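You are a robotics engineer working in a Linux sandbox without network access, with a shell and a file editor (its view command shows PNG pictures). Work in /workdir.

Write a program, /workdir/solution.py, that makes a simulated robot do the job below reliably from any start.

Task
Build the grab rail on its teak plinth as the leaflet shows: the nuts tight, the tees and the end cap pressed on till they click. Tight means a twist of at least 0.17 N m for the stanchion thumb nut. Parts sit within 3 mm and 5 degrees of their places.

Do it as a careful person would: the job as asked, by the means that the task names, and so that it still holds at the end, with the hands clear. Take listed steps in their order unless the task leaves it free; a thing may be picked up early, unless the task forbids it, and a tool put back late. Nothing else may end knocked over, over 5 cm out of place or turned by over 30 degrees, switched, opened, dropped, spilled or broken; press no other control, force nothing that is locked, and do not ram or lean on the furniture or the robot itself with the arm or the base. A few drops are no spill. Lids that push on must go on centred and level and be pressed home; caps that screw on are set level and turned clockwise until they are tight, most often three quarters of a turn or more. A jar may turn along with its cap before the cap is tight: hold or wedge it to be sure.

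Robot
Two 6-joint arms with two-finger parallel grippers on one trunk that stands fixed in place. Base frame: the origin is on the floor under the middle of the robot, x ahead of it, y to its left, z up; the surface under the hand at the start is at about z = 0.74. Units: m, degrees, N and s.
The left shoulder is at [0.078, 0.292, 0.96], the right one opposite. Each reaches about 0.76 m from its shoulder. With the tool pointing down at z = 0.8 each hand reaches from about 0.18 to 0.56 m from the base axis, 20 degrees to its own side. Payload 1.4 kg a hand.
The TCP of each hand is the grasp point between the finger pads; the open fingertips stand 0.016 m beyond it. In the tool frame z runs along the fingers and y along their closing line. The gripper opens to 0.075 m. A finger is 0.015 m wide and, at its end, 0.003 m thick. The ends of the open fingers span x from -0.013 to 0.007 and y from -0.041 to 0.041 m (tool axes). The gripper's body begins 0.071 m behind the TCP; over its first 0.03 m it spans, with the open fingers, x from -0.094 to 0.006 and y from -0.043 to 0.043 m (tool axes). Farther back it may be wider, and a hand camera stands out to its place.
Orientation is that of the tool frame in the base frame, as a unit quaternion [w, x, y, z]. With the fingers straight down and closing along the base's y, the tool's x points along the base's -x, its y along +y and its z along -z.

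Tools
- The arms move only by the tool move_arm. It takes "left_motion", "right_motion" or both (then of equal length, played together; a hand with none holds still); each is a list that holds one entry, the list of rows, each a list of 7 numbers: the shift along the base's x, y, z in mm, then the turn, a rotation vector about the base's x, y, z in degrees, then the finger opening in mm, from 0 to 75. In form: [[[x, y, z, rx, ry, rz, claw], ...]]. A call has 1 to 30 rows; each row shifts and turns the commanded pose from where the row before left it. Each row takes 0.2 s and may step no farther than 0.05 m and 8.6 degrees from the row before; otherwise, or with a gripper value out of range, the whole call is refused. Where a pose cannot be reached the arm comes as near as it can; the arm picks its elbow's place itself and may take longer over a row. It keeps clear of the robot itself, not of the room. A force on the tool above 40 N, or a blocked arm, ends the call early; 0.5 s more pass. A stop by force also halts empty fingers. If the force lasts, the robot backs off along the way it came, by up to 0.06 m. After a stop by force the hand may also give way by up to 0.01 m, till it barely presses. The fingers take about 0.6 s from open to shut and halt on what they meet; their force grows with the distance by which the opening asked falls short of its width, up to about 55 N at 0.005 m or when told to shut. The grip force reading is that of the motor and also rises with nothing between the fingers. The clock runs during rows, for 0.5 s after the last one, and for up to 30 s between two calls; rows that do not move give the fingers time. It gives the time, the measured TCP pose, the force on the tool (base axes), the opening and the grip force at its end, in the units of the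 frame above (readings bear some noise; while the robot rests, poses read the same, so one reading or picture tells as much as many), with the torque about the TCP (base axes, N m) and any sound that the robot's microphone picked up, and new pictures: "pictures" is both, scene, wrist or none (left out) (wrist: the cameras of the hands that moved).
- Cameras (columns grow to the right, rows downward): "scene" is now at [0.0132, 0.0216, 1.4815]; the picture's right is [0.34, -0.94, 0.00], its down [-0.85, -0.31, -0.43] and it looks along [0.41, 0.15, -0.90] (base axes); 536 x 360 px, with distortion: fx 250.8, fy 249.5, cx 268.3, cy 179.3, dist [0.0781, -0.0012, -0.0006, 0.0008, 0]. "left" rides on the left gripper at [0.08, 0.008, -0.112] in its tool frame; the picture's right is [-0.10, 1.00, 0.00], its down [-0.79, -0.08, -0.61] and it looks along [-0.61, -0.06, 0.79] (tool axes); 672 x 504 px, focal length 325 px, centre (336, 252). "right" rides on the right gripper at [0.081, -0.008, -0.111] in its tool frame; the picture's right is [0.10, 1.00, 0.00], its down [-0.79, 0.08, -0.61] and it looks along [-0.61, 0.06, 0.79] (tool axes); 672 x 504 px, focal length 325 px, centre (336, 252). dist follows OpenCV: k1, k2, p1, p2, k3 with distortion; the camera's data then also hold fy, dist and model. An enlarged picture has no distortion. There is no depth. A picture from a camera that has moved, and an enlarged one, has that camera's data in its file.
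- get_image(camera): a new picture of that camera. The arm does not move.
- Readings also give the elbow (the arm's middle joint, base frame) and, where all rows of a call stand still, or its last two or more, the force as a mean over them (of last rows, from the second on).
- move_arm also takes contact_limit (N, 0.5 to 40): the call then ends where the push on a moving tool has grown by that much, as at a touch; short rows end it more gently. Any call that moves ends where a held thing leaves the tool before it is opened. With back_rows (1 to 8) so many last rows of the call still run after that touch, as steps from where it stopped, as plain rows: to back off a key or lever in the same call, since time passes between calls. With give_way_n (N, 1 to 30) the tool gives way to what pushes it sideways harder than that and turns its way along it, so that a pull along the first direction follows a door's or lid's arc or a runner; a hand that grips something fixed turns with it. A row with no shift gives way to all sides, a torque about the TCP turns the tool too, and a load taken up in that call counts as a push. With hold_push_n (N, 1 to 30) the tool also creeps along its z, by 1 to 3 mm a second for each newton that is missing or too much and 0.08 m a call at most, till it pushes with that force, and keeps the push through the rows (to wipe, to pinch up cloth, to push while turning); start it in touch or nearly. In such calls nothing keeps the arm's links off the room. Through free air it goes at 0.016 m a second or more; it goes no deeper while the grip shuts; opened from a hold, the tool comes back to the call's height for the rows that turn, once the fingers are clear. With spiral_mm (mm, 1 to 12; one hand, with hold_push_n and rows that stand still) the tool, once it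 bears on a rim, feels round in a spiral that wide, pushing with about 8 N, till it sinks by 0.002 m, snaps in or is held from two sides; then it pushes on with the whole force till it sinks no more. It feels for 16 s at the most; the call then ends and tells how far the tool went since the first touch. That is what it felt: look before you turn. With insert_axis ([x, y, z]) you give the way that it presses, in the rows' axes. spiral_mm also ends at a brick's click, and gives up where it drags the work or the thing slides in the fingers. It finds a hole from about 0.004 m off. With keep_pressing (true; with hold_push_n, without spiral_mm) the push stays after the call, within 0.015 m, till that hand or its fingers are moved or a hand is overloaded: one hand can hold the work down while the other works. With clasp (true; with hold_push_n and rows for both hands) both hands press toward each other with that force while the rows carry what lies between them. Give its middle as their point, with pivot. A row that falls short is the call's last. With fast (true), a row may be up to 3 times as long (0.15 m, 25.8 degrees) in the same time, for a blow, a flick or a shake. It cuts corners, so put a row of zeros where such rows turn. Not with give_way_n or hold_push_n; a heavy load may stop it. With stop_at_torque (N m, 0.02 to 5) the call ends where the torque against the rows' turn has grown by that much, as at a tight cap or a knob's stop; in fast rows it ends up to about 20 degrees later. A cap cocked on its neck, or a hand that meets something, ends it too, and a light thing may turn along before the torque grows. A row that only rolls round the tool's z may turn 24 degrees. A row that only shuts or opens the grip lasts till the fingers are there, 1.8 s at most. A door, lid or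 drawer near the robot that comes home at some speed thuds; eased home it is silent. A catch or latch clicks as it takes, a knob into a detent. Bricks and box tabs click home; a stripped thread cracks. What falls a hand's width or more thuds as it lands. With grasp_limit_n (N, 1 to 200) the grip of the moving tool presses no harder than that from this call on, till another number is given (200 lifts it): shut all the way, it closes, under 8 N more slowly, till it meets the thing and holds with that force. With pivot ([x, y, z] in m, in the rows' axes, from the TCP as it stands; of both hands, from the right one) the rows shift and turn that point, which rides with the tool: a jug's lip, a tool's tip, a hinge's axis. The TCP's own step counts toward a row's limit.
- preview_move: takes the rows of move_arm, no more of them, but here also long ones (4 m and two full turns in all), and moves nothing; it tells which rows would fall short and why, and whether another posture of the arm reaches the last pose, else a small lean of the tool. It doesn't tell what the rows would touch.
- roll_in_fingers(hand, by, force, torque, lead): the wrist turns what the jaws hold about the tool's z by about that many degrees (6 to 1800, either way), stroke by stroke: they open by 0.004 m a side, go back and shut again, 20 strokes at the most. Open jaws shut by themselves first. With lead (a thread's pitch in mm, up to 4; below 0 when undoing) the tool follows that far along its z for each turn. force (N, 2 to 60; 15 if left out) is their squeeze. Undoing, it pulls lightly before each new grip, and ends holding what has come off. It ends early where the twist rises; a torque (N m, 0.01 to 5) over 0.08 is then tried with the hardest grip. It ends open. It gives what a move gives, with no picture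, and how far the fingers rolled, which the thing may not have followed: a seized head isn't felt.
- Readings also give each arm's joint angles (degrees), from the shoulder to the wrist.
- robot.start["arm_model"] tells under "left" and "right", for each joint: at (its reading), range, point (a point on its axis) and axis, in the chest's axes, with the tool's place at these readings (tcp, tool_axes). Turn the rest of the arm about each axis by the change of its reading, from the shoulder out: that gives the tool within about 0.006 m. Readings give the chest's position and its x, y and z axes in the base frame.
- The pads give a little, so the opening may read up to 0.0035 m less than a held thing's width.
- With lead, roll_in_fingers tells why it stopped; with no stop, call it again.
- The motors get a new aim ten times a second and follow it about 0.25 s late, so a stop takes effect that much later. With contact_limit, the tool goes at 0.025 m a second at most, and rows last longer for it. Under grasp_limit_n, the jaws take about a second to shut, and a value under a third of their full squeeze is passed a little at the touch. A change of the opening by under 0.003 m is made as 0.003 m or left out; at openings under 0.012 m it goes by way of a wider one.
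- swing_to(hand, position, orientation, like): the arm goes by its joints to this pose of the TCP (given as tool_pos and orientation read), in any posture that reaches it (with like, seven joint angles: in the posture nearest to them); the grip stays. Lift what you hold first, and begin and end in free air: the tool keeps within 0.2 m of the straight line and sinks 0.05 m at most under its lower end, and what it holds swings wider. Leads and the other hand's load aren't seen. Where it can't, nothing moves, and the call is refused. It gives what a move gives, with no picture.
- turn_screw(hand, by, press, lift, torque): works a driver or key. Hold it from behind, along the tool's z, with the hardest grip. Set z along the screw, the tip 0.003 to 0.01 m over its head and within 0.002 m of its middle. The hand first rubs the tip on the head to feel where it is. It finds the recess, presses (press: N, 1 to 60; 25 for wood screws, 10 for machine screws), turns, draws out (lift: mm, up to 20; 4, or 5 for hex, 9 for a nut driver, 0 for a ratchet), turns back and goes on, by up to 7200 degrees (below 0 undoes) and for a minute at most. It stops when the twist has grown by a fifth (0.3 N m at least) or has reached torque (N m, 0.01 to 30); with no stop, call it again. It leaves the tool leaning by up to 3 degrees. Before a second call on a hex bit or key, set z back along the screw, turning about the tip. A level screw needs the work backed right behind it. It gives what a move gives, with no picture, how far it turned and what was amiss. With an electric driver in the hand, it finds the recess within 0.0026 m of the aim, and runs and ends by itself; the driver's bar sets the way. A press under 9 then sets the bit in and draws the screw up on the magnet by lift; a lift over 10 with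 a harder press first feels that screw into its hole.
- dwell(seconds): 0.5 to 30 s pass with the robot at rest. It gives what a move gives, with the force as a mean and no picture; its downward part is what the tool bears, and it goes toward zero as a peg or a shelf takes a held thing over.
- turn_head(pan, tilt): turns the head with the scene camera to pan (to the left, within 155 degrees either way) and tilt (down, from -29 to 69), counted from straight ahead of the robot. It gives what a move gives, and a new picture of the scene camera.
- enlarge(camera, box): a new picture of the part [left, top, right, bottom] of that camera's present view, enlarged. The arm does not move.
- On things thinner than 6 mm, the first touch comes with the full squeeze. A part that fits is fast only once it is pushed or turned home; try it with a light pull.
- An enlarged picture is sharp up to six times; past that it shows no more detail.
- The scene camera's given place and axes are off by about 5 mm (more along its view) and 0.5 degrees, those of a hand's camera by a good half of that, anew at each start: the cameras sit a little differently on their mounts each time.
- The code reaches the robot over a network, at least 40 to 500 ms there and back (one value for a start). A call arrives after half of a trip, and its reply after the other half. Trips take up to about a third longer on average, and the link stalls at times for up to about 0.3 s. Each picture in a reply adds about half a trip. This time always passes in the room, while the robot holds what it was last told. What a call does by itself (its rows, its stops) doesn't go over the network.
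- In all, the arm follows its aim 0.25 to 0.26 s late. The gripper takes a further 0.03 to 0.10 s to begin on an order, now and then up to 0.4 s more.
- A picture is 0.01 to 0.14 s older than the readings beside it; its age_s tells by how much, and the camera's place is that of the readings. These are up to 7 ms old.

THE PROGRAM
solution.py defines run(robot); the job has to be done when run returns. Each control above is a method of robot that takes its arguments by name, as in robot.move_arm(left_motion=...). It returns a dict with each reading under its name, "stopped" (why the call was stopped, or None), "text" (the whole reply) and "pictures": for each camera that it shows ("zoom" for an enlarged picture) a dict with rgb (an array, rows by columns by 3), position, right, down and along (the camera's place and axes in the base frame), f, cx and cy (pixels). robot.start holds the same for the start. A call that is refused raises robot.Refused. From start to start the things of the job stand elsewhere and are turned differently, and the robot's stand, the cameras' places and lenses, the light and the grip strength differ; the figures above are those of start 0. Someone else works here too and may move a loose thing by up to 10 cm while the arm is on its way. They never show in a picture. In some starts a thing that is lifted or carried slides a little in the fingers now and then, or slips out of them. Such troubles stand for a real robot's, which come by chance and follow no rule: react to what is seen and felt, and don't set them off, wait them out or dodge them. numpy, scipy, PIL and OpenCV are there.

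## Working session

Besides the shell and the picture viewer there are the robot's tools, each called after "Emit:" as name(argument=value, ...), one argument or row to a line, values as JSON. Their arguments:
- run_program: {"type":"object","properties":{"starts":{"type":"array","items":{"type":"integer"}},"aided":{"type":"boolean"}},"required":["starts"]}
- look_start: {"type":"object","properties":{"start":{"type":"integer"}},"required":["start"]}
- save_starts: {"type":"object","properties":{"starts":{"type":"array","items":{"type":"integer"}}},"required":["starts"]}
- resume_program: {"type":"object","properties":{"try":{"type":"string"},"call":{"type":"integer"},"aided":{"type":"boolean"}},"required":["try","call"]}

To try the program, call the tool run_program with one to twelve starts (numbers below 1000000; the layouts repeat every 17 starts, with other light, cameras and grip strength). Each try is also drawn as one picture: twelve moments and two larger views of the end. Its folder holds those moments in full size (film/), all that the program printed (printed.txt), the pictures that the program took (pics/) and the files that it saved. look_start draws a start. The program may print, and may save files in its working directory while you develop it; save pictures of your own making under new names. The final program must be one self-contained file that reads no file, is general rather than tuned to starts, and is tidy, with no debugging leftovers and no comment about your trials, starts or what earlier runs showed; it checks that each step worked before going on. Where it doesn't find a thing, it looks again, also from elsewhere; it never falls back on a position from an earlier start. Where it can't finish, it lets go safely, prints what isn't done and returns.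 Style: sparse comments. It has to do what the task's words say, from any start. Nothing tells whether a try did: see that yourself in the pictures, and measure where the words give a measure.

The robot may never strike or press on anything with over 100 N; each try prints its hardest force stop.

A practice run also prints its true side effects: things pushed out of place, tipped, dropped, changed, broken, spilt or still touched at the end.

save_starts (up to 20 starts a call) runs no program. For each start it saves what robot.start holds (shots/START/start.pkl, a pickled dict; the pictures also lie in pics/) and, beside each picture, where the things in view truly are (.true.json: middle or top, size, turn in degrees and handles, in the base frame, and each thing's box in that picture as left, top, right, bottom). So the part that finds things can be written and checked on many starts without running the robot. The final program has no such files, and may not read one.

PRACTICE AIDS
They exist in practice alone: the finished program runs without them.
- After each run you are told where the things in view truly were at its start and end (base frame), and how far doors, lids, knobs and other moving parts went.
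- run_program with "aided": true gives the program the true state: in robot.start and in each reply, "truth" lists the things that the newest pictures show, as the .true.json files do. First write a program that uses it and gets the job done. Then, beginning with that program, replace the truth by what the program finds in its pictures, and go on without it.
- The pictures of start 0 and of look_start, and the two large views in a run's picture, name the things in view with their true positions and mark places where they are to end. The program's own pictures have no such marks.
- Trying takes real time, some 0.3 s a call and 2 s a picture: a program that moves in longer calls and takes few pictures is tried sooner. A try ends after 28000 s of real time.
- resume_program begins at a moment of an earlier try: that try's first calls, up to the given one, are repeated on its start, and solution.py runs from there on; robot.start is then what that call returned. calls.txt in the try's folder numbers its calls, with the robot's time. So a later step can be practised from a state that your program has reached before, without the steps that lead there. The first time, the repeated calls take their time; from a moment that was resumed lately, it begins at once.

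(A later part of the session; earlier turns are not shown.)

```bash
cd /workdir && cat src/g_hands.py src/h_work.py
```

```text
# ---------------------------------------------------------------- moving things

PARK = np.array([0, -55, 138, 8, 90, 0]) * DEG


class Move:
    """An arm and a grasp that take a thing to a place."""

    def __init__(self, arm, grasp, place):
        self.arm, self.grasp, self.place = arm, grasp, place


def drawn_back(T, distance):
    return T @ shift(z=-distance)


class Hands(Body):
    def __init__(self, robot):
        super().__init__(robot)
        self.world = World(self.arms)
        self.sight = Sight(self, self.world)

    def other(self, arm):
        return self.right if arm is self.left else self.left

    def wake(self):
        """Folds both arms out of the scene camera's view; a hand that stands out to the side is lifted in over the stair rail."""
        for arm in self.arms:
            high = np.array([0, -35, 80, 0, 90, 0]) * DEG
            over = [arm.q + np.array([0, -18, 0, -25, 0, 0]) * DEG, np.r_[arm.q[0], high[1:]], high] if arm.q[0] < -10 * DEG else []
            self.follow(arm, over + [PARK])
            self.regain_step(arm)

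    def travel(self, arm, q):
        if not arm.in_step:
            self.regain_step(arm)
        self.follow(arm, self.world.route(arm, q), rest=1)

    def park(self, arm, fold=0):
        q = PARK + np.array([0, 0, 0, fold, 0, 0]) * DEG
        if np.abs(arm.q - q).max() > 3 * DEG:
            self.travel(arm, q)

    def lines(self, goals, length):
        """Joint paths on which the tools go straight, by at most that many mm a row."""
        moves = {arm: gap(arm.tool(), T) for arm, T in goals.items()}
        count = max(math.ceil(max(norm(d[:3]) / (length * MM), norm(d[3:]) / (5 * DEG), 1)) for d in moves.values())
        paths = {arm: arm.solve(np.array([moved(arm.tool(), d * k / count) for k in range(1, count + 1)])) for arm, d in moves.items()}
        for arm, path in paths.items():
            if arm.room(path).min() < 0.5:
                raise Failed(f'the {arm.name} arm cannot reach')
        return paths

    def glide(self, arm, T, length=15):
        self.play({arm: arm.lead(self.lines({arm: T}, length)[arm])})

    def run_up(self, arm, T, way, again=False):
        """Comes to a pose along a way, with each joint on the side of its play on which going on will keep it.

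        Done again, it repeats so well that the error of the last time can be taken out."""
        q, behind = arm.solve(np.array([T, shift(*(-8 * MM * way)) @ T]))
        if arm.room(np.array([q, behind])).min() < 0.5:
            raise Failed(f'the {arm.name} arm cannot reach')
        if not again:
            arm.sides = np.where(np.abs(q - behind) > 0.02 * DEG, np.sign(q - behind), 1)
        aim = arm.aim + q - arm.middle() if again else arm.aims(q, arm.sides)
        run = arm.sides * np.maximum(np.abs(q - behind), 0.5 * DEG)
        back = arm.aims(q - run, -arm.sides) + aim - arm.aims(q, arm.sides)
        first = np.linspace(arm.aim, back, 2 + int(norm(gap(arm.tool(), T)[:3]) / (12 * MM)))[1:]
        self.play({arm: np.vstack([first, back, aim - np.outer([0.6, 0.25, 0, 0], run)])})
        arm.motion = arm.sides.copy()

    def home_in(self, arm, T, way, again=False, within=1.0 * MM):
        for attempt in range(3):
            self.run_up(arm, T, way, again or attempt > 0)
            note('   home', gap(T, arm.tool())[:3] / MM)
            if norm(gap(arm.tool(), T)[:3]) < within * (1 + attempt / 2):
                break

    def advance(self, arm, T, length=4):
        """Goes on after a run-up."""
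        path = self.lines({arm: T}, length)[arm]
        self.play({arm: arm.aim + np.vstack([path, path[-1]]) - arm.middle()})

    def set_claw(self, arm, opening, squeeze=200):
        arm.claw = opening
        self.play({arm: arm.aim[None]}, grasp_limit_n=squeeze)

    def rise(self, arm, height, along=EZ):
        """Lifts the hand, tipping it where the wrist has no more room."""
        q = arm.solve(shift(*(height * along)) @ arm.tool())
        if arm.room(q) > 1:
            self.glide(arm, shift(*(height * along)) @ arm.tool(), 12)
        elif not np.isnan(q).any():
            self.follow(arm, [np.clip(q, arm.limits[0] + 2 * DEG, arm.limits[1] - 2 * DEG)], length=12)
        else:
            self.follow(arm, [arm.middle() - np.array([0, height / 0.6, 0, 0, 0, 0])], length=12)

    def calibrate(self, arm):
        """Looks at the plinth from several sides to learn where the arm truly is."""
        world, side = self.world, 1 if arm is self.left else -1
        self.park(self.other(arm))
        sight = arm.mount[:3, :3] @ np.array([0, -0.38, 1]) / math.hypot(0.38, 1)
        for swing, pitch, lean in ((0, 5, 0), (60, 5, 0), (25, 30, -20), (-60, 5, 0), (-10, 15, 25)):
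            target = apply(world.plinth.pose, (0, side * 30 * MM, PLINTH_TOP * MM))
            bearing = heading(target - arm.points[0])
            obstacles, options = world.obstacles(arm), []
            for ease, tip, distance in itertools.product((1, 0.7, 0.4, 0), (0, -12, 12, -24, 24), (0.25, 0.22, 0.28)):
                R = turn(EZ, bearing + side * swing * ease) @ turn(EX, side * lean * ease) @ pointing(EY, pitch + tip)
                T = shift(*(target - R[:3, :3] @ (arm.mount[:3, 3] + distance * sight))) @ R
                options.append((2 * (1 - ease) + abs(tip) / 20 + abs(distance - 0.25) * 10, arm.solve(T), T[2, 3]))
            for _, q, height in sorted(options, key=lambda item: item[0]):
                if height > TABLE + 0.11 and arm.room(q) > 7 and world.clearance(arm, q, arm.claw, obstacles)[0] > 22 * MM:
                    self.travel(arm, q)
                    self.sight.plinth(arm, self.look(arm), 35 * MM)
                    break
        if self.sight.calibrator.views[arm] < 3:
            raise Failed(f'the {arm.name} hand does not find the plinth')

    def moves(self, thing, start, places, arms, lift=30 * MM, lean=70, margins=(5.5, 3.5, 2), accept=None):
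        """The best move of a thing from a pose to one of the places (pose, cost), where the tool may lean so far; or None."""
        found = grasps(thing.kind, start)
        if not found or not places:
            return None
        tools, costs = np.array([grasp.tool for grasp in found]), np.array([grasp.cost for grasp in found])
        ends = np.array([T for T, _ in places])[:, None] @ tools
        upright = ends[..., 2, 2] < -math.cos(lean * DEG)
        up, options, poses = shift(z=4 * MM), [], {}
        for arm in arms:
            taking = arm.solve(np.stack([up @ start @ tools, drawn_back(start @ tools, 45 * MM), shift(z=22 * MM) @ start @ tools], -3))
            usable = np.flatnonzero((arm.room(taking).min(-1) > 2) & upright.any(0))
            if len(usable):
                T = ends[:, usable]
                giving = arm.solve(np.stack([up @ T, drawn_back(T, 30 * MM), shift(z=lift) @ T], -3))
                room = arm.room(giving).min(-1) * upright[:, usable]
                cost = (costs[usable] + np.array([c for _, c in places])[:, None] + (10 / np.maximum(room, 1)) ** 1.5
                        + (8 / arm.room(taking[usable]).min(-1)) ** 1.5 + (giving[..., 0, 5] / 3) ** 2 + (taking[usable, 0, 5] / 3) ** 2)
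                options += [(cost[p, g], arm, usable[g], p, taking[usable[g]], giving[p, g]) for p, g in zip(*np.nonzero(room > 4))]
                poses[arm] = self.world.obstacles(arm, [thing], alone=True)
        options.sort(key=lambda option: option[0])
        known, accepted = {}, {}

        def clearance(arm, q, opening):
            key = arm, np.round(q[0] / (0.7 * DEG)).tobytes()
            if key not in known:
                known[key] = self.world.clearance(arm, q, opening, poses[arm], most=8 * MM).min()
            return known[key]

        for margin in margins:
            for _, arm, g, p, taking, giving in options:
                grasp = found[g]
                if clearance(arm, taking, grasp.opening) < margin * MM:
                    continue
                if clearance(arm, giving, grasp.width + 8) < min(margin, 4) * MM:
                    continue
                if accept and p not in accepted:
                    accepted[p] = accept(places[p][0])
                if accepted.get(p, True):
                    return Move(arm, grasp, places[p][0])
        return None

    def approach(self, arm, thing, grasp):
        """Brings the open hand over a thing and measures it; False if it is not where it was thought to be."""
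        self.park(self.other(arm))
        obstacles = self.world.obstacles(arm)
        T = thing.pose @ grasp.tool
        arm.claw = max(grasp.opening, 50)
        over = apply(thing.pose, thing.shape.points)[:, 2].max() - apply(T, FINGERTIPS)[:, 2].min()
        views = [arm.solve(drawn_back(T, over + distance * MM)) for distance in (65, 50, 35, 25)]
        views = [q for q in views if arm.room(q) > 2]
        if not views:
            raise Failed(f'no place from which to look at the {thing.name}')
        self.travel(arm, views[int(np.argmax(self.world.clearance(arm, views, arm.claw, obstacles, most=20 * MM)))])
        before = thing.pose
        if not self.sight.loose(self.look(arm), thing, 22 * MM, 180 if thing.name == 'tee' else 20):
            raise Missing(f'the {thing.name} is not where it was')
        change = gap(before @ grasp.tool, thing.pose @ grasp.tool)
        return norm(change[:3]) < 6 * MM and norm(change[3:]) < 6 * DEG

    def pick(self, arm, thing, grasp):
        """Pinches a thing that the hand has approached, and lifts it a little."""
        arm.claw = grasp.opening
        T = thing.pose @ grasp.tool
        over = apply(thing.pose, thing.shape.points)[:, 2].max() - apply(T, FINGERTIPS)[:, 2].min() + 7 * MM
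        over /= -T[2, 2]
        self.run_up(arm, drawn_back(T, over), T[:3, 2])
        for _ in range(3):
            if not self.sight.loose(self.look(arm), thing, 6 * MM, 5):
                raise Missing(f'the {thing.name} is not where it was')
            T = thing.pose @ grasp.tool
            miss = norm(gap(arm.tool(), drawn_back(T, over))[:3])
            if miss > 1.2 * MM:
                self.home_in(arm, drawn_back(T, over), T[:3, 2], again=True)
            if miss < 5 * MM:
                break
        self.advance(arm, T, 5)
        note('pick', thing.name, gap(T, arm.tool())[:3] / MM, arm.force)
        if 1.2 * MM < gap(arm.tool(), T)[:3] @ T[:3, 2] < 4 * MM:
            self.advance(arm, T)
        if norm(gap(arm.tool(), T)[:3]) > 4 * MM:
            raise Failed(f'the fingers do not get round the {thing.name}')
        self.set_claw(arm, 0, thing.kind.squeeze)
        if abs(arm.width + 1 - grasp.width) > 4:
            raise Missing(f'the fingers did not close on the {thing.name}')
        grip = inv(arm.tool()) @ thing.pose
        pinch = inv(grasp.tool)
        grip[1, 3] = pinch[1, 3]
        arm.load, thing.grip, thing.seat, thing.share = thing, grip, None, 0.8
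        self.rise(arm, 22 * MM)
        if not self.holds(arm) or not self.sight.held(arm, self.look(arm)):
            raise Missing(f'the {thing.name} is not in the fingers as it should be')

    def holds(self, arm):
        return arm.load is not None and arm.width > arm.load.kind.pinches[0][2] - 6

    def release(self, arm, extra=9):
        thing, tool = arm.load, arm.tool()
        thing.pose, arm.load = tool @ thing.grip, None
        self.set_claw(arm, min(75, arm.width + extra + 1))

    def measure(self, arm, load=True):
        """Sees the plinth, and the thing in the hand, in one picture."""
        view = self.look(arm)
        if not (self.sight.plinth(arm, view) or self.sight.plinth(arm, view, 25 * MM)):
            raise Missing('the plinth is not where it was')
        if arm.load and not (self.holds(arm) and (not load or self.sight.held(arm, view))):
            raise Missing(f'the {arm.load.name} is not in the fingers as it should be')
        return view

    def tool_for(self, arm, seat, offset=(0, 0, 0)):
        """The tool pose that puts its load at a seat on the plinth, shifted by an offset in mm."""
        return self.world.plinth.pose @ shift(*np.multiply(offset, MM)) @ seat @ inv(arm.load.grip)

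    def line_up(self, arm, seat, way, distance, points, within=0.8 * MM):
        """Brings the held thing to a distance (mm) from its seat, back along a way, with its points in line with their places."""
        for attempt in range(5):
            self.run_up(arm, self.tool_for(arm, seat, way * distance), -self.world.plinth.pose[:3, :3] @ way, attempt > 0)
            self.measure(arm)
            error = apply(inv(self.world.plinth.pose) @ arm.load.pose, points) - apply(seat, points)
            note('line_up', attempt, error.ravel() / MM, gap(inv(self.world.plinth.pose) @ arm.load.pose, seat)[3:] / DEG)
            if np.linalg.norm(error - np.outer(error @ way, way), axis=1).max() < within * (1 + attempt / 4):
                break

    def height_over(self, arm, seat, way=EZ):
        self.world.settle()
        return ((inv(self.world.plinth.pose) @ arm.load.pose)[:3, 3] - seat[:3, 3]) @ way / MM

    def wiggle(self, arm, T, way, radius):
        """Moves the tool from side to side of a pose, in a spiral."""
        u = np.cross(way, EX if abs(way[0]) < 0.7 else EZ)
        s = np.linspace(0, 1, 26)
        ring = radius * np.sqrt(s) * np.exp(1j * 2 * math.pi * 3.2 * np.sqrt(s))
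        offsets = [z.real * u + z.imag * np.cross(way, u) for z in (*ring, ring[-1] / 2, 0j)]
        aims = arm.lead(arm.solve(np.array([shift(*offset) @ T for offset in offsets])))
        self.play({arm: aims})


# ---------------------------------------------------------------- fetching and placing

class Work(Hands):
    def survey(self):
        """Looks over the table with both arms folded away; if things are missing, again with the hands held otherwise."""
        world = self.world
        for fold, pan in ((0, 0), (-45, 8)):
            for arm in self.arms:
                self.park(arm, fold)
            found = Survey(*scene_tiles(self.robot, pan), world)
            note('survey', [(thing.name, *(thing.middle / MM).round().astype(int).tolist()) for thing in found.things if thing.seat is None], found.corner / MM)
            plinth, mounted = found.things[0], world.mounted()
            if not world.things or norm((plinth.middle - world.plinth.middle)[:2]) > 14 * MM:
                self.sight.calibrator.forget_place(plinth.pose, 6 if world.things else 3, 1)
            else:
                plinth = world.plinth
            world.things = [plinth] + mounted + [thing for thing in found.things[1:] if thing.seat is None]
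            world.corner, world.clutter = found.corner, found.clutter
            if all(len(world.all(name)) == looks[0] for name, looks in LOOKS.items()):
                break

    def spots(self, thing, toward):
        """Free places, on the table or the plinth, at which a thing may be put down: (pose, cost)."""
        world, reach = self.world, thing.shape.radius
        grid = [(x, y, TABLE) for x in np.arange(0.27, 0.6, 0.025) for y in world.corner[1] - np.arange(0.04, 0.8, 0.025)
                if min(x - world.corner[0], world.corner[1] - y) > reach + 15 * MM]
        points = np.vstack([grid, apply(world.plinth.pose, box((-20, 0, 20), (-20, 0, 20), (PLINTH_TOP,)))])
        free = np.full(len(points), np.inf)
        for shape, T, _ in world.obstacles(self.left, [thing], alone=True):
            for height in (4 * MM, 20 * MM):
                distance = np.min([solid.distance(apply(inv(T), points + height * EZ)) for solid in shape.solids[:1 if shape is PLINTH else None]], 0)
                free = np.minimum(free, np.where((points[:, 2] > TABLE) & (shape is PLINTH), np.inf, distance))
        cost = (np.linalg.norm(points - thing.middle, axis=1) + np.linalg.norm(points - toward, axis=1)) / 0.2 + 0.04 / np.maximum(free - reach, MM)
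        chosen = []
        for k in np.argsort(cost):
            if free[k] > reach + 12 * MM and all(norm(points[k] - points[i]) > 45 * MM for i in chosen):
                chosen.append(k)
        return [(points[k], cost[k]) for k in chosen[:16]]

    def put_down_places(self, thing, spots, rests):
        places = []
        for (point, cost), (rest, _) in itertools.product(spots, rests):
            middle = apply(rest, thing.shape.middle) * (1, 1, 0)
            places += [(shift(*point) @ turn(EZ, a) @ shift(*-middle) @ rest, cost) for a in range(0, 360, 60 if thing.kind.round else 20)]
        return places

    def plan(self, thing, final, toward):
        """The next move toward the one that final(pose) gives, and whether it is that one itself."""
        move = final(thing.pose)
        if move:
            return move, True
        spots = self.spots(thing, toward)

        def relay(start, accept, rests):
            for first in range(0, len(spots), 4):
                move = self.moves(thing, start, self.put_down_places(thing, spots[first:first + 4], rests), self.arms, accept=accept)
                if move:
                    return move

        ready = thing.kind.rests[-1:]
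        move = relay(thing.pose, final, ready) or relay(thing.pose, lambda T: relay(T, final, ready), [resting(thing.kind, thing.pose)])
        if not move:
            raise Failed(f'no way to take the {thing.name} to its place')
        return move, False

    def fetch(self, thing, final, toward):
        """Takes a thing into the hand as final(pose) asks; puts it down and takes it anew where one grasp will not do."""
        for _ in range(4):
            for _ in range(3):
                move, direct = self.plan(thing, final, toward)
                if self.approach(move.arm, thing, move.grasp):
                    break
            self.pick(move.arm, thing, move.grasp)
            if direct:
                return move
            self.put_down(move.arm, move.place)
        raise Failed(f'the {thing.name} could not be taken up as it has to be')

    def put_down(self, arm, place):
        thing = arm.load
        self.travel(arm, arm.solve(shift(z=22 * MM) @ place @ inv(thing.grip)))
        if not (self.holds(arm) and self.sight.held(arm, self.look(arm))):
            raise Missing(f'the {thing.name} is not in the fingers as it should be')
        T = place @ inv(thing.grip)
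        self.run_up(arm, shift(z=6 * MM) @ T, -EZ)
        self.advance(arm, shift(z=-2 * MM) @ T, 2)
        self.release(arm)
        thing.pose = pose((*thing.pose[:2, 3], place[2, 3]), place[:3, :3])
        self.withdraw(arm)

    def withdraw(self, arm, distance=40 * MM):
        self.rise(arm, distance, -arm.tool()[:3, 2])

    def bring(self, name, seat, turns, drop, lean):
        """Fetches the handiest loose thing of a sort and holds it over its seat; gives the arm and the seat as turned."""
        world = self.world
        loose = [thing for thing in world.all(name) if thing.seat is None]
        if not loose:
            raise Missing(f'no {name} is to be seen')
        side = np.sign(seat[1, 3])
        thing = max(loose, key=lambda thing: side * thing.middle[1])

        def final(start):
            places = [(world.plinth.pose @ seat @ turn(EZ, a), 0) for a in turns]
            return self.moves(thing, start, places, self.arms, (drop + 20) * MM, lean)

        move = self.fetch(thing, final, (world.plinth.pose @ seat)[:3, 3])
        seat = min((seat @ turn(EZ, a) for a in turns), key=lambda T: norm(gap(world.plinth.pose @ T, move.place)))
        self.travel(move.arm, move.arm.solve(self.tool_for(move.arm, seat, (0, 0, drop + 20))))
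        self.measure(move.arm)
        return move.arm, seat

    def enter(self, arm, seat, drop, depth, points):
        """Lowers the held thing onto what it meets that high over its seat, and makes sure that it has gone on by depth."""
        for _ in range(4):
            self.line_up(arm, seat, EZ, drop + 4, points)
            T = self.tool_for(arm, seat, (0, 0, drop - depth - 3))
            self.advance(arm, T, 2.5)
            self.measure(arm, load=False)
            note('ENTRY', arm.load.name, drop, '%.1f' % self.height_over(arm, seat), arm.force)
            if self.height_over(arm, seat) < drop - 0.7 * depth:
                return
            self.wiggle(arm, T, EZ, 4 * MM)
            self.sight.calibrator.loosen(2, 1)
            self.measure(arm, load=False)
            note('WIGGLE', '%.1f' % self.height_over(arm, seat), arm.force)
            if self.height_over(arm, seat) < drop - 0.5 * depth:
                return
            self.rise(arm, 14 * MM)
            self.measure(arm)
        raise Failed(f'the {arm.load.name} does not go on')

    def leave(self, arm, seat, heights=(0,)):
        """Lets go of a thing at its seat, draws back and measures how it sits."""
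        thing = arm.load
        self.release(arm)
        thing.seat = seat
        self.sight.calibrator.loosen(2, 1)
        self.withdraw(arm)
        T = self.sight.seated(self.measure(arm), thing, [(0, 0, z) for z in heights])
        note('LEFT', thing.name, T is not None and gap(seat, T) / np.repeat([MM, DEG], 3))
        if T is None:
            thing.seat = None
            raise Missing(f'the {thing.name} is not at its place')
        return gap(seat, T) / np.repeat([MM, DEG], 3)
```

```bash
cd /workdir && cat src/j_job.py dev/harness.py dev/p6.py dev/off.py; cat solution.py; cat /tmp/t7.py
```

```text
# ---------------------------------------------------------------- the steps of the leaflet

STUDS = box((50, -50), (0,), (0,))
NUT_START = 41.0


class Job(Work):
    def at_seat(self, name, seat):
        for thing in self.world.all(name):
            if thing.seat is not None and norm((thing.seat - seat)[:2, 3]) < 10 * MM:
                return thing

    def make_room(self):
        """Slides the plinth away from the robot if the hands could not turn the near nuts."""
        world = self.world
        T = world.plinth.pose
        if apply(T, box((-50,), (-100, 100), (0,)))[:, 0].min() > 0.238:
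            return
        rest = world.all('rest')[0]
        farthest = apply(rest.pose, REST.points)[:, 0].min() - PLINTH.high[0] + 40 * MM
        goal = pose((min(0.308, farthest), T[1, 3], TABLE))
        self.drag([goal, shift(-10 * MM) @ goal])
        self.survey()

    def drag(self, goals):
        """Takes the plinth by its far studs and slides it through these poses."""
        world, grips = self.world, {}
        for arm, side in zip(self.arms, SIDES):
            obstacles = world.obstacles(arm, [world.plinth])
            options = []
            for yaw, pitch in itertools.product(range(-30, 46, 15), (-10, 0, 10)):
                grip = shift(50 * MM, side * 100 * MM, 36 * MM) @ turn(EZ, -side * yaw) @ pointing(EY, pitch) @ shift(0, 0, -8 * MM)
                q = arm.solve(np.array([shift(z=z) @ T @ grip for T in (world.plinth.pose, *goals) for z in (0, 40 * MM)]))
                if arm.room(q).min() > 3:
                    room = world.clearance(arm, q[:2], 30, obstacles, most=15 * MM).min() / MM
                    options.append((room + min(arm.room(q).min(), 12) - abs(pitch) / 4 - abs(yaw) / 10, grip))
            if not options:
                raise Failed('the plinth is out of reach')
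            grips[arm] = max(options, key=lambda option: option[0])[1]
            arm.claw = 30
            self.travel(arm, arm.solve(shift(z=40 * MM) @ world.plinth.pose @ grips[arm]))
            self.measure(arm)
            self.home_in(arm, shift(z=22 * MM) @ world.plinth.pose @ grips[arm], -EZ, within=2 * MM)
            self.advance(arm, world.plinth.pose @ grips[arm])
        for arm in self.arms:
            self.set_claw(arm, 0)
        note('studs', [arm.width for arm in self.arms])
        if min(arm.width for arm in self.arms) < 2:
            raise Missing('the fingers missed a stud')
        for goal in goals:
            lag = np.zeros((2, 3))
            for _ in range(3):
                paths = self.lines({arm: shift(*more) @ goal @ grips[arm] for arm, more in zip(self.arms, lag)}, 4)
                self.play({arm: arm.lead(path) for arm, path in paths.items()})
                studs = np.array([arm.tool()[:3, 3] - (goal @ grips[arm])[:3, 3] for arm in self.arms]) * (1, 1, 0)
                note('drag', studs.ravel() / MM, [arm.force for arm in self.arms])
                if np.abs(studs[:, 0]).max() < 2.5 * MM:
                    break
                lag = np.clip(lag - studs * (1, 0, 0), -20 * MM, 20 * MM)
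        self.play({arm: arm.q[None] for arm in self.arms})
        world.plinth.pose = goals[-1]
        self.sight.calibrator.forget_place(goals[-1], 8, 3)
        for arm in self.arms:
            self.set_claw(arm, 30)
            self.rise(arm, 45 * MM)
            self.measure(arm)

    def lay(self, name, side):
        """Puts a pad or a stanchion over a pair of studs."""
        height = PLINTH_TOP if name == 'pad' else PAD_TOP
        drop = STUD_TOP - height
        arm, seat = self.bring(name, shift(0, side * 100 * MM, height * MM), (0, 180), drop, 21)
        self.enter(arm, seat, drop, 6, STUDS)
        self.advance(arm, self.tool_for(arm, seat, (0, 0, -2)), 3)
        self.leave(arm, seat)

    def set_nut(self, stud):
        seat = shift(*stud[:2], NUT_START * MM)
        arm, seat = self.bring('nut', seat, range(0, 360, 20), STUD_TOP - NUT_START, 26)
        self.enter(arm, seat, STUD_TOP - NUT_START, 5, np.zeros((1, 3)))
        self.leave(arm, seat, (0, 3))

    def nut_tool(self, nut, yaw, pitch):
        """The tool pose that pinches a nut on its stud, with the fingertips clear of the plate."""
        T = shift(*nut.seat[:3, 3]) @ shift(z=9 * MM) @ turn(EZ, yaw) @ pointing(EY, pitch) @ shift(MM, 0, -10 * MM)
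        T[2, 3] += nut.seat[2, 3] + (6 - pitch / 10) * MM - apply(T, FINGERTIPS)[:, 2].min()
        return self.world.plinth.pose @ T

    def stroke_window(self, nut):
        """The arm, its pitch and the first and last heading of the longest handy stroke."""
        yaws, options = np.arange(-180, 181, 3), []
        seat, nut.seat = nut.seat, shift(*nut.seat[:2, 3], PLATE_TOP * MM)
        for arm, pitch in itertools.product(self.arms, (-10, 0, 10, 20, 30)):
            q = arm.solve(np.array([self.nut_tool(nut, yaw, pitch) for yaw in yaws]))
            good = arm.room(q) > 3.5
            if good.any():
                obstacles = self.world.obstacles(arm, [nut], alone=True)
                good[good] = self.world.clearance(arm, q[good], 31, obstacles, most=8 * MM) > 2 * MM
            for first, last in np.flatnonzero(np.diff(np.r_[0, good, 0])).reshape(-1, 2) - (0, 1):
                while last - first > 46:
                    first, last = (first + 1, last) if abs(q[first, 5]) > abs(q[last, 5]) else (first, last - 1)
                span = yaws[last] - yaws[first]
                stretch = max(0, 30 - arm.room(q[first:last + 1] * (1, 1, 1, 1, 1, 0)).min()) / 100
                options.append((span * (1 - abs(pitch) / 80 - stretch), span, arm, pitch, yaws[last], yaws[first]))
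        nut.seat = seat
        options = [option for option in options if option[1] > 24]
        if not options:
            raise Failed('no room to turn a nut')
        return max(options, key=lambda option: option[0])[2:]

    def screw(self, stud):
        """Runs a nut down its stud, stroke by stroke, till its twist rises."""
        nut = self.at_seat('nut', shift(*stud))
        arm, pitch, first, last = self.stroke_window(nut)
        note('window', arm.name, pitch, first, last)
        self.park(self.other(arm))
        arm.claw = 36
        self.travel(arm, arm.solve(shift(z=25 * MM) @ self.nut_tool(nut, first, pitch)))
        self.measure(arm)
        self.home_in(arm, shift(z=14 * MM) @ self.nut_tool(nut, first, pitch), -EZ)
        self.advance(arm, self.nut_tool(nut, first, pitch))
        yaws = np.linspace(first, last, math.ceil((first - last) / 13) + 1)
        trim, turned_by = np.zeros(3), 0
        for stroke in range(200):
            path = arm.solve(np.array([shift(*trim) @ self.nut_tool(nut, yaw, pitch) for yaw in yaws]))
            aims = arm.lead(path[1:])
            stop = None
            try:
                self.play({arm: np.c_[np.vstack([arm.aim, aims]), [0] * len(yaws)]}, fast=True, grasp_limit_n=40, stop_at_torque=0.3)
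            except Stopped as e:
                stop = str(e)
            twist_now, width = arm.torque[2], arm.width
            yaw = heading((inv(self.world.plinth.pose) @ arm.tool())[:3, 1]) - 90
            if stop:
                self.set_claw(arm, 32)
                self.regain_step(arm)
                path = path[yaws > yaw]
                path = np.vstack([path, arm.middle()])
            aims = arm.lead(path[-2::-1])
            self.play({arm: np.c_[np.vstack([arm.aim, aims]), [32] * len(path)]}, fast=True)
            error = gap(self.nut_tool(nut, first, pitch), arm.tool())[:3]
            trim -= 0.4 * error
            turned_by += first - yaw - 6
            nut.seat = shift(*stud[:2], max(PLATE_TOP, NUT_START - turned_by / 360) * MM)
            note('stroke', stroke, '%.0f' % turned_by, 'tq %.2f' % twist_now, 'w %.1f' % width, error / MM, stop, nut_truth(nut))
            if stop and turned_by > 1500 or turned_by > 3200:
                break
            if stroke % 6 == 5:
                self.measure(arm)
        self.regain_step(arm)
        self.withdraw(arm)
        T = self.sight.seated(self.measure(arm), nut, [(0, 0, z) for z in (0, 3)])
        note('nut seat', T is not None and T[:3, 3] / MM)
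# dev only: loaded after the sources; truth-based survey, notes, fit pictures, checkpoints
import pickle,os,time,json
from PIL import Image
np.set_printoptions(precision=1,suppress=True,linewidth=200)
NAMES={'teak plinth':'plinth','stanchion pad':'pad','rail stanchion':'stanchion','stanchion thumb nut':'nut','tee fitting':'tee','rail end cap':'cap','leather grip':'grip','grab rail tube':'tube','tube rest':'rest','grab rail leaflet':'leaflet'}
def truth_pose(t):
    n=NAMES[t['name']]; c=np.array(t['centre']); sh=KINDS[n].shape
    if n in('tube','grip'): R=turn(EZ,t['yaw']+180)
    elif n=='tee' and t['tilt']>45: R=turn(EZ,t['yaw']-90)@turn(EY,90)
    else: R=turn(EZ,wrap(t['yaw']+90,180))
    return pose(c-R[:3,:3]@sh.middle,R[:3,:3])
class Spy:
    def __init__(s,r): s.r=r; s.start=r.start; s.Refused=r.Refused; s.n=0; s.t=0; s.truth=[]; s.texts=[]
    def __getattr__(s,k):
        f=getattr(s.r,k)
        def g(**a):
            r=f(**a); s.n+=1; s.t=r.get('time',s.t); s.truth=r.get('truth',s.truth); s.last=r
            extra=[l for l in r['text'].split('\n') if l and not l.startswith(('time','left','right','chest','head','picture'))]
            if extra and k not in('get_image','enlarge'): note('REPLY',k,' | '.join(extra)[:300])
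            return r
        return g
SPY=None; LOG=open('notes.txt','w')
def note(*a): print(f'[{SPY.n} {SPY.t:.0f}s]',*a,file=LOG,flush=True)
_Fit=Fit; os.makedirs('fits',exist_ok=True); _last=[None,None,0]
class Fit(_Fit):
    def __init__(s,view,frame,parts,spread,reaches,blockers=()):
        super().__init__(view,frame,parts,spread,reaches,blockers)
        if _last[0] is not view: _last[0]=view; _last[1]=view.rgb.astype(np.uint8).copy(); _last[2]=SPY.n
        uv=view.project(apply(s.seen,s.points)); e=s.errors(s.x)
        for p,ee,ww in zip(uv,e,s.weight):
            cv2.circle(_last[1],tuple((p*16).astype(int)),16,(0,255,0) if ww>.3 and abs(ee)<2*s.scale else (255,0,255),-1,cv2.LINE_AA,4)
        Image.fromarray(_last[1]).save(f'fits/{_last[2]:04d}.jpg',quality=88)
        name=[k.name for k in KINDS.values() if k.shape is parts[0][0]]
        note('   fit',*name,'share %.2f n %.0f'%(s.share,s.count),s.x[:3]/MM,s.x[3:]/DEG)
def truth_survey(h):
    r=h.robot.turn_head(pan=5,tilt=58); T={}
    for t in h.robot.start.get('truth',[])+r['truth']: T[t['name'],tuple(np.round(t['centre'],2))]=t
    h.world.things=[Thing(NAMES[t['name']],truth_pose(t)) for t in T.values() if t['name'] in NAMES]
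    for t in T.values():
        if t['name'].startswith(('teal','blue')):
            c=np.array(t['centre'])[:2]-(.085*t['name'].startswith('blue'),0); h.world.corner=c-(.07,-.813)
            h.world.clutter=[Shape([Solid(box((c[0]/MM-35,c[0]/MM+205),(c[1]/MM-88,c[1]/MM+88),(740,778)))])]
    if not h.world.all('rest'): h.world.things.append(Thing('rest',h.world.all('grip')[0].pose@shift(-.029,0,-.029)))
    if not h.world.all('leaflet'): h.world.things.append(Thing('leaflet',h.world.all('rest')[0].pose@shift(.2,.04,0)))
    note('things',[t.name for t in h.world.things],h.world.corner*1e3)
    h.sight.calibrator.forget_place(h.world.plinth.pose,8,1)
def checkpoint(h,name):
    robot,h.robot=h.robot,None
    import copyreg
    ids={id(v):k for k,v in globals().items() if isinstance(v,(Shape,type))}; ids.update({id(v):'KINDS:'+k for k,v in KINDS.items()})
    class P(pickle.Pickler):
        def persistent_id(s,o): return ids.get(id(o))
    P(open(f'ck_{name}.pkl','wb')).dump((SPY.n,h)); h.robot=robot; note('CHECKPOINT',name,SPY.n)
def restore(path,robot):
    class U(pickle.Unpickler):
        def persistent_load(s,k): return KINDS[k[6:]] if k.startswith('KINDS:') else globals()[k]
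    n,h=U(open(path,'rb')).load(); h.robot=robot; robot.n=n; return h
def nearest_truth(thing):
    c=[t for t in SPY.truth if NAMES.get(t['name'])==thing.name]
    return min(c,key=lambda t:norm(t['centre']-thing.middle)) if c else None
_measure=Hands.measure
def _m(h,arm,*a,**k):
    v=_measure(h,arm,*a,**k); P=nearest_truth(h.world.plinth)
    if P:
        ep=h.world.plinth.middle-P['centre']; t=arm.load and nearest_truth(arm.load)
        if t: e=arm.load.middle-t['centre']; note('   TRUTH',arm.name,arm.load.name,'rel',(e-ep)/MM,'plinth',ep/MM,'yaw %.0f'%heading(-arm.tool()[:3,0]))
    return v
Hands.measure=_m
def nut_truth(n):
    t=nearest_truth(n); return t and ('%.1f'%((t['centre'][2]-TABLE)/MM),t['yaw'])
def resurvey(h):
    for a in h.arms: h.park(a)
    r=h.robot.turn_head(pan=5,tilt=58); w=h.world; keep=[t for t in w.things if t.seat is not None or t.name=='plinth']
    new=[Thing(NAMES[t['name']],truth_pose(t)) for t in r['truth'] if t['name'] in NAMES]
    new=[t for t in new if not any(k.name==t.name and norm(k.middle-t.middle)<(.2 if t.name=='plinth' else .015) for k in keep)]
    for n in('rest','leaflet'):
        if not any(t.name==n for t in new): new+=w.all(n)
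    w.things=keep+new; note('things',[t.name for t in new])
import glob,traceback
for _f in sorted(glob.glob('/workdir/src/*.py'))+['/workdir/dev/harness.py']: exec(compile(open(_f).read(),_f,'exec'))
def run(robot):
    global SPY
    SPY=robot=Spy(robot); h=Job(robot)
    for a in h.arms: h.follow(a,[PARK]); h.regain_step(a)
    truth_survey(h)
    for a in h.arms: h.calibrate(a)
    checkpoint(h,'cal')
    h.make_room(); resurvey(h); checkpoint(h,'room')
    for name in('pad','stanchion'):
        for side in SIDES: h.lay(name,side)
    checkpoint(h,'st')
    for k,stud in enumerate(box((50,-50),(100,-100),(0,))[[0,2,1,3]]):
        h.set_nut(stud); checkpoint(h,f'n{k}'); h.screw(stud)
    checkpoint(h,'nuts')
# offline world from a saved start
exec(open('/workdir/dev/v.py').read())
sys.path.insert(0,'/workdir/dev'); from lay import things as lay_things
_h=open('/workdir/dev/harness.py').read(); exec(_h[_h.index('NAMES='):_h.index('class Spy')])
def note(*a): pass
class Dummy:
    def __init__(s,st): s.start=st
def offline(s):
    st=pickle.load(open(f'/workdir/shots/{s}/start.pkl','rb')); h=Hands(Dummy(st))
    T={}
    for k in (s,s+17):
        for t in lay_things(k): T[t['name'],tuple(np.round(t['centre'],2))]=t
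    h.world.things=[Thing(NAMES[t['name']],truth_pose(t)) for t in T.values() if t['name'] in NAMES]
    for t in T.values():
        if t['name'].startswith(('teal','blue')):
            c=np.array(t['centre'])[:2]-(.085*t['name'].startswith('blue'),0); h.world.corner=c-(.07,-.813)
            h.world.clutter=[Shape([Solid(box((c[0]/MM-35,c[0]/MM+205),(c[1]/MM-88,c[1]/MM+88),(740,778)))])]
    if not h.world.all('rest'): h.world.things.append(Thing('rest',h.world.all('grip')[0].pose@shift(-.029,0,-.029)))
    if not h.world.all('leaflet'): h.world.things.append(Thing('leaflet',h.world.all('rest')[0].pose@shift(.2,.04,0)))
    for a in h.arms: a.q=PARK.copy(); a.aim=PARK.copy(); a.width=75
    return h
def mount(h,names):
    for name,z in (('pad',23),('stanchion',31),('tee',114.5)):
        if name in names:
            h.world.things=[t for t in h.world.things if t.name!=name]
            for side in SIDES:
                t=Thing(name,FLAT); t.seat=shift(0,side*.1,z*MM); h.world.things.append(t)
    h.world.settle()
def load(path):
    class U(pickle.Unpickler):
        def persistent_load(s,k): return KINDS[k[6:]] if k.startswith('KINDS:') else globals()[k]
    return U(open('/workdir/runs/'+path,'rb')).load()[1]
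import glob
for _f in sorted(glob.glob('/workdir/src/*.py'))+['/workdir/dev/harness.py']: exec(compile(open(_f).read(),_f,'exec'))
def run(robot):
    global SPY
    SPY=robot=Spy(robot); h=Job(robot); h.wake()
    r=robot.turn_head(pan=0,tilt=58); out=dict(truth=r['truth']+robot.start['truth'],scene=r['pictures']['scene'],start=robot.start,q=[a.q for a in h.arms])
    out['whole']=robot.enlarge(camera='scene',box=[0,0,536,360])['pictures']['zoom']
    out['tiles']=[robot.enlarge(camera='scene',box=[u,v,u+141,v+100])['pictures']['zoom'] for v in (98,190) for u in (66,198,330)]
    pickle.dump(out,open('survey.pkl','wb'))
exec(open('/workdir/dev/sv.py').read())
def final_for(h,thing,seat,turns,drop,lean):
    return lambda start: h.moves(thing,start,[(h.world.plinth.pose@seat@turn(EZ,a),0) for a in turns],h.arms,(drop+20)*MM,lean)
def desc(m,T): 
    A=T@m.grasp.tool;B=m.place@m.grasp.tool
    f=lambda X:'y%.0f/p%.0f'%(heading(X[:3,1])-90,math.degrees(math.asin(-X[2,0])))
    return f'{m.arm.name[0]} {f(A)}>{f(B)}@({m.place[0,3]*1e3:.0f},{m.place[1,3]*1e3:.0f})'
for s in SET:
    d=data(s); h=Job(Dummy(d['start']))
    for a,q in zip(h.arms,d['q']): a.q=q
    S=Survey(View(d['scene']),[View(t) for t in d['tiles']],h.world); w=h.world; w.things,w.corner,w.clutter=S.things,S.corner,S.clutter
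    if w.plinth.pose[0,3]<.29:
        dx=min(.298,w.all('rest')[0].pose[0,3]-.052-.072+.03)-w.plinth.pose[0,3]; w.plinth.pose=pose((w.plinth.pose[0,3]+dx,w.plinth.pose[1,3],TABLE))
        for n in('rest','tube','grip'): w.all(n)[0].pose[0,3]+=.02
    mount(h,('pad','stanchion')); print(s)
    jobs=[('nut',shift(x,y,.041),range(0,360,20),5,26) for x,y in((.05,.1),(-.05,.1),(.05,-.1),(-.05,-.1))]+[('tee',shift(0,y,.1145),(0,180),17.5,12) for y in(.1,-.1)]
    for name,seat,turns,drop,lean in jobs:
        thing=max([t for t in w.all(name) if t.seat is None],key=lambda t:np.sign(seat[1,3])*t.middle[1]); o=f'   {name} {(thing.middle[:2]*1e3).round()} '; t0=time.time()
        try:
            for _ in range(3):
                m,direct=h.plan(thing,final_for(h,thing,seat,turns,drop,lean),(w.plinth.pose@seat)[:3,3]); o+=desc(m,thing.pose)+' | '; thing.pose=m.place
                if direct: break
        except Failed as e: o+='FAILED'
        thing.seat=seat; w.settle()
        if name=='tee' or '| ' in o[:-3] or 'FAIL' in o or time.time()-t0>3: print(o,'%.0fs'%(time.time()-t0))
```

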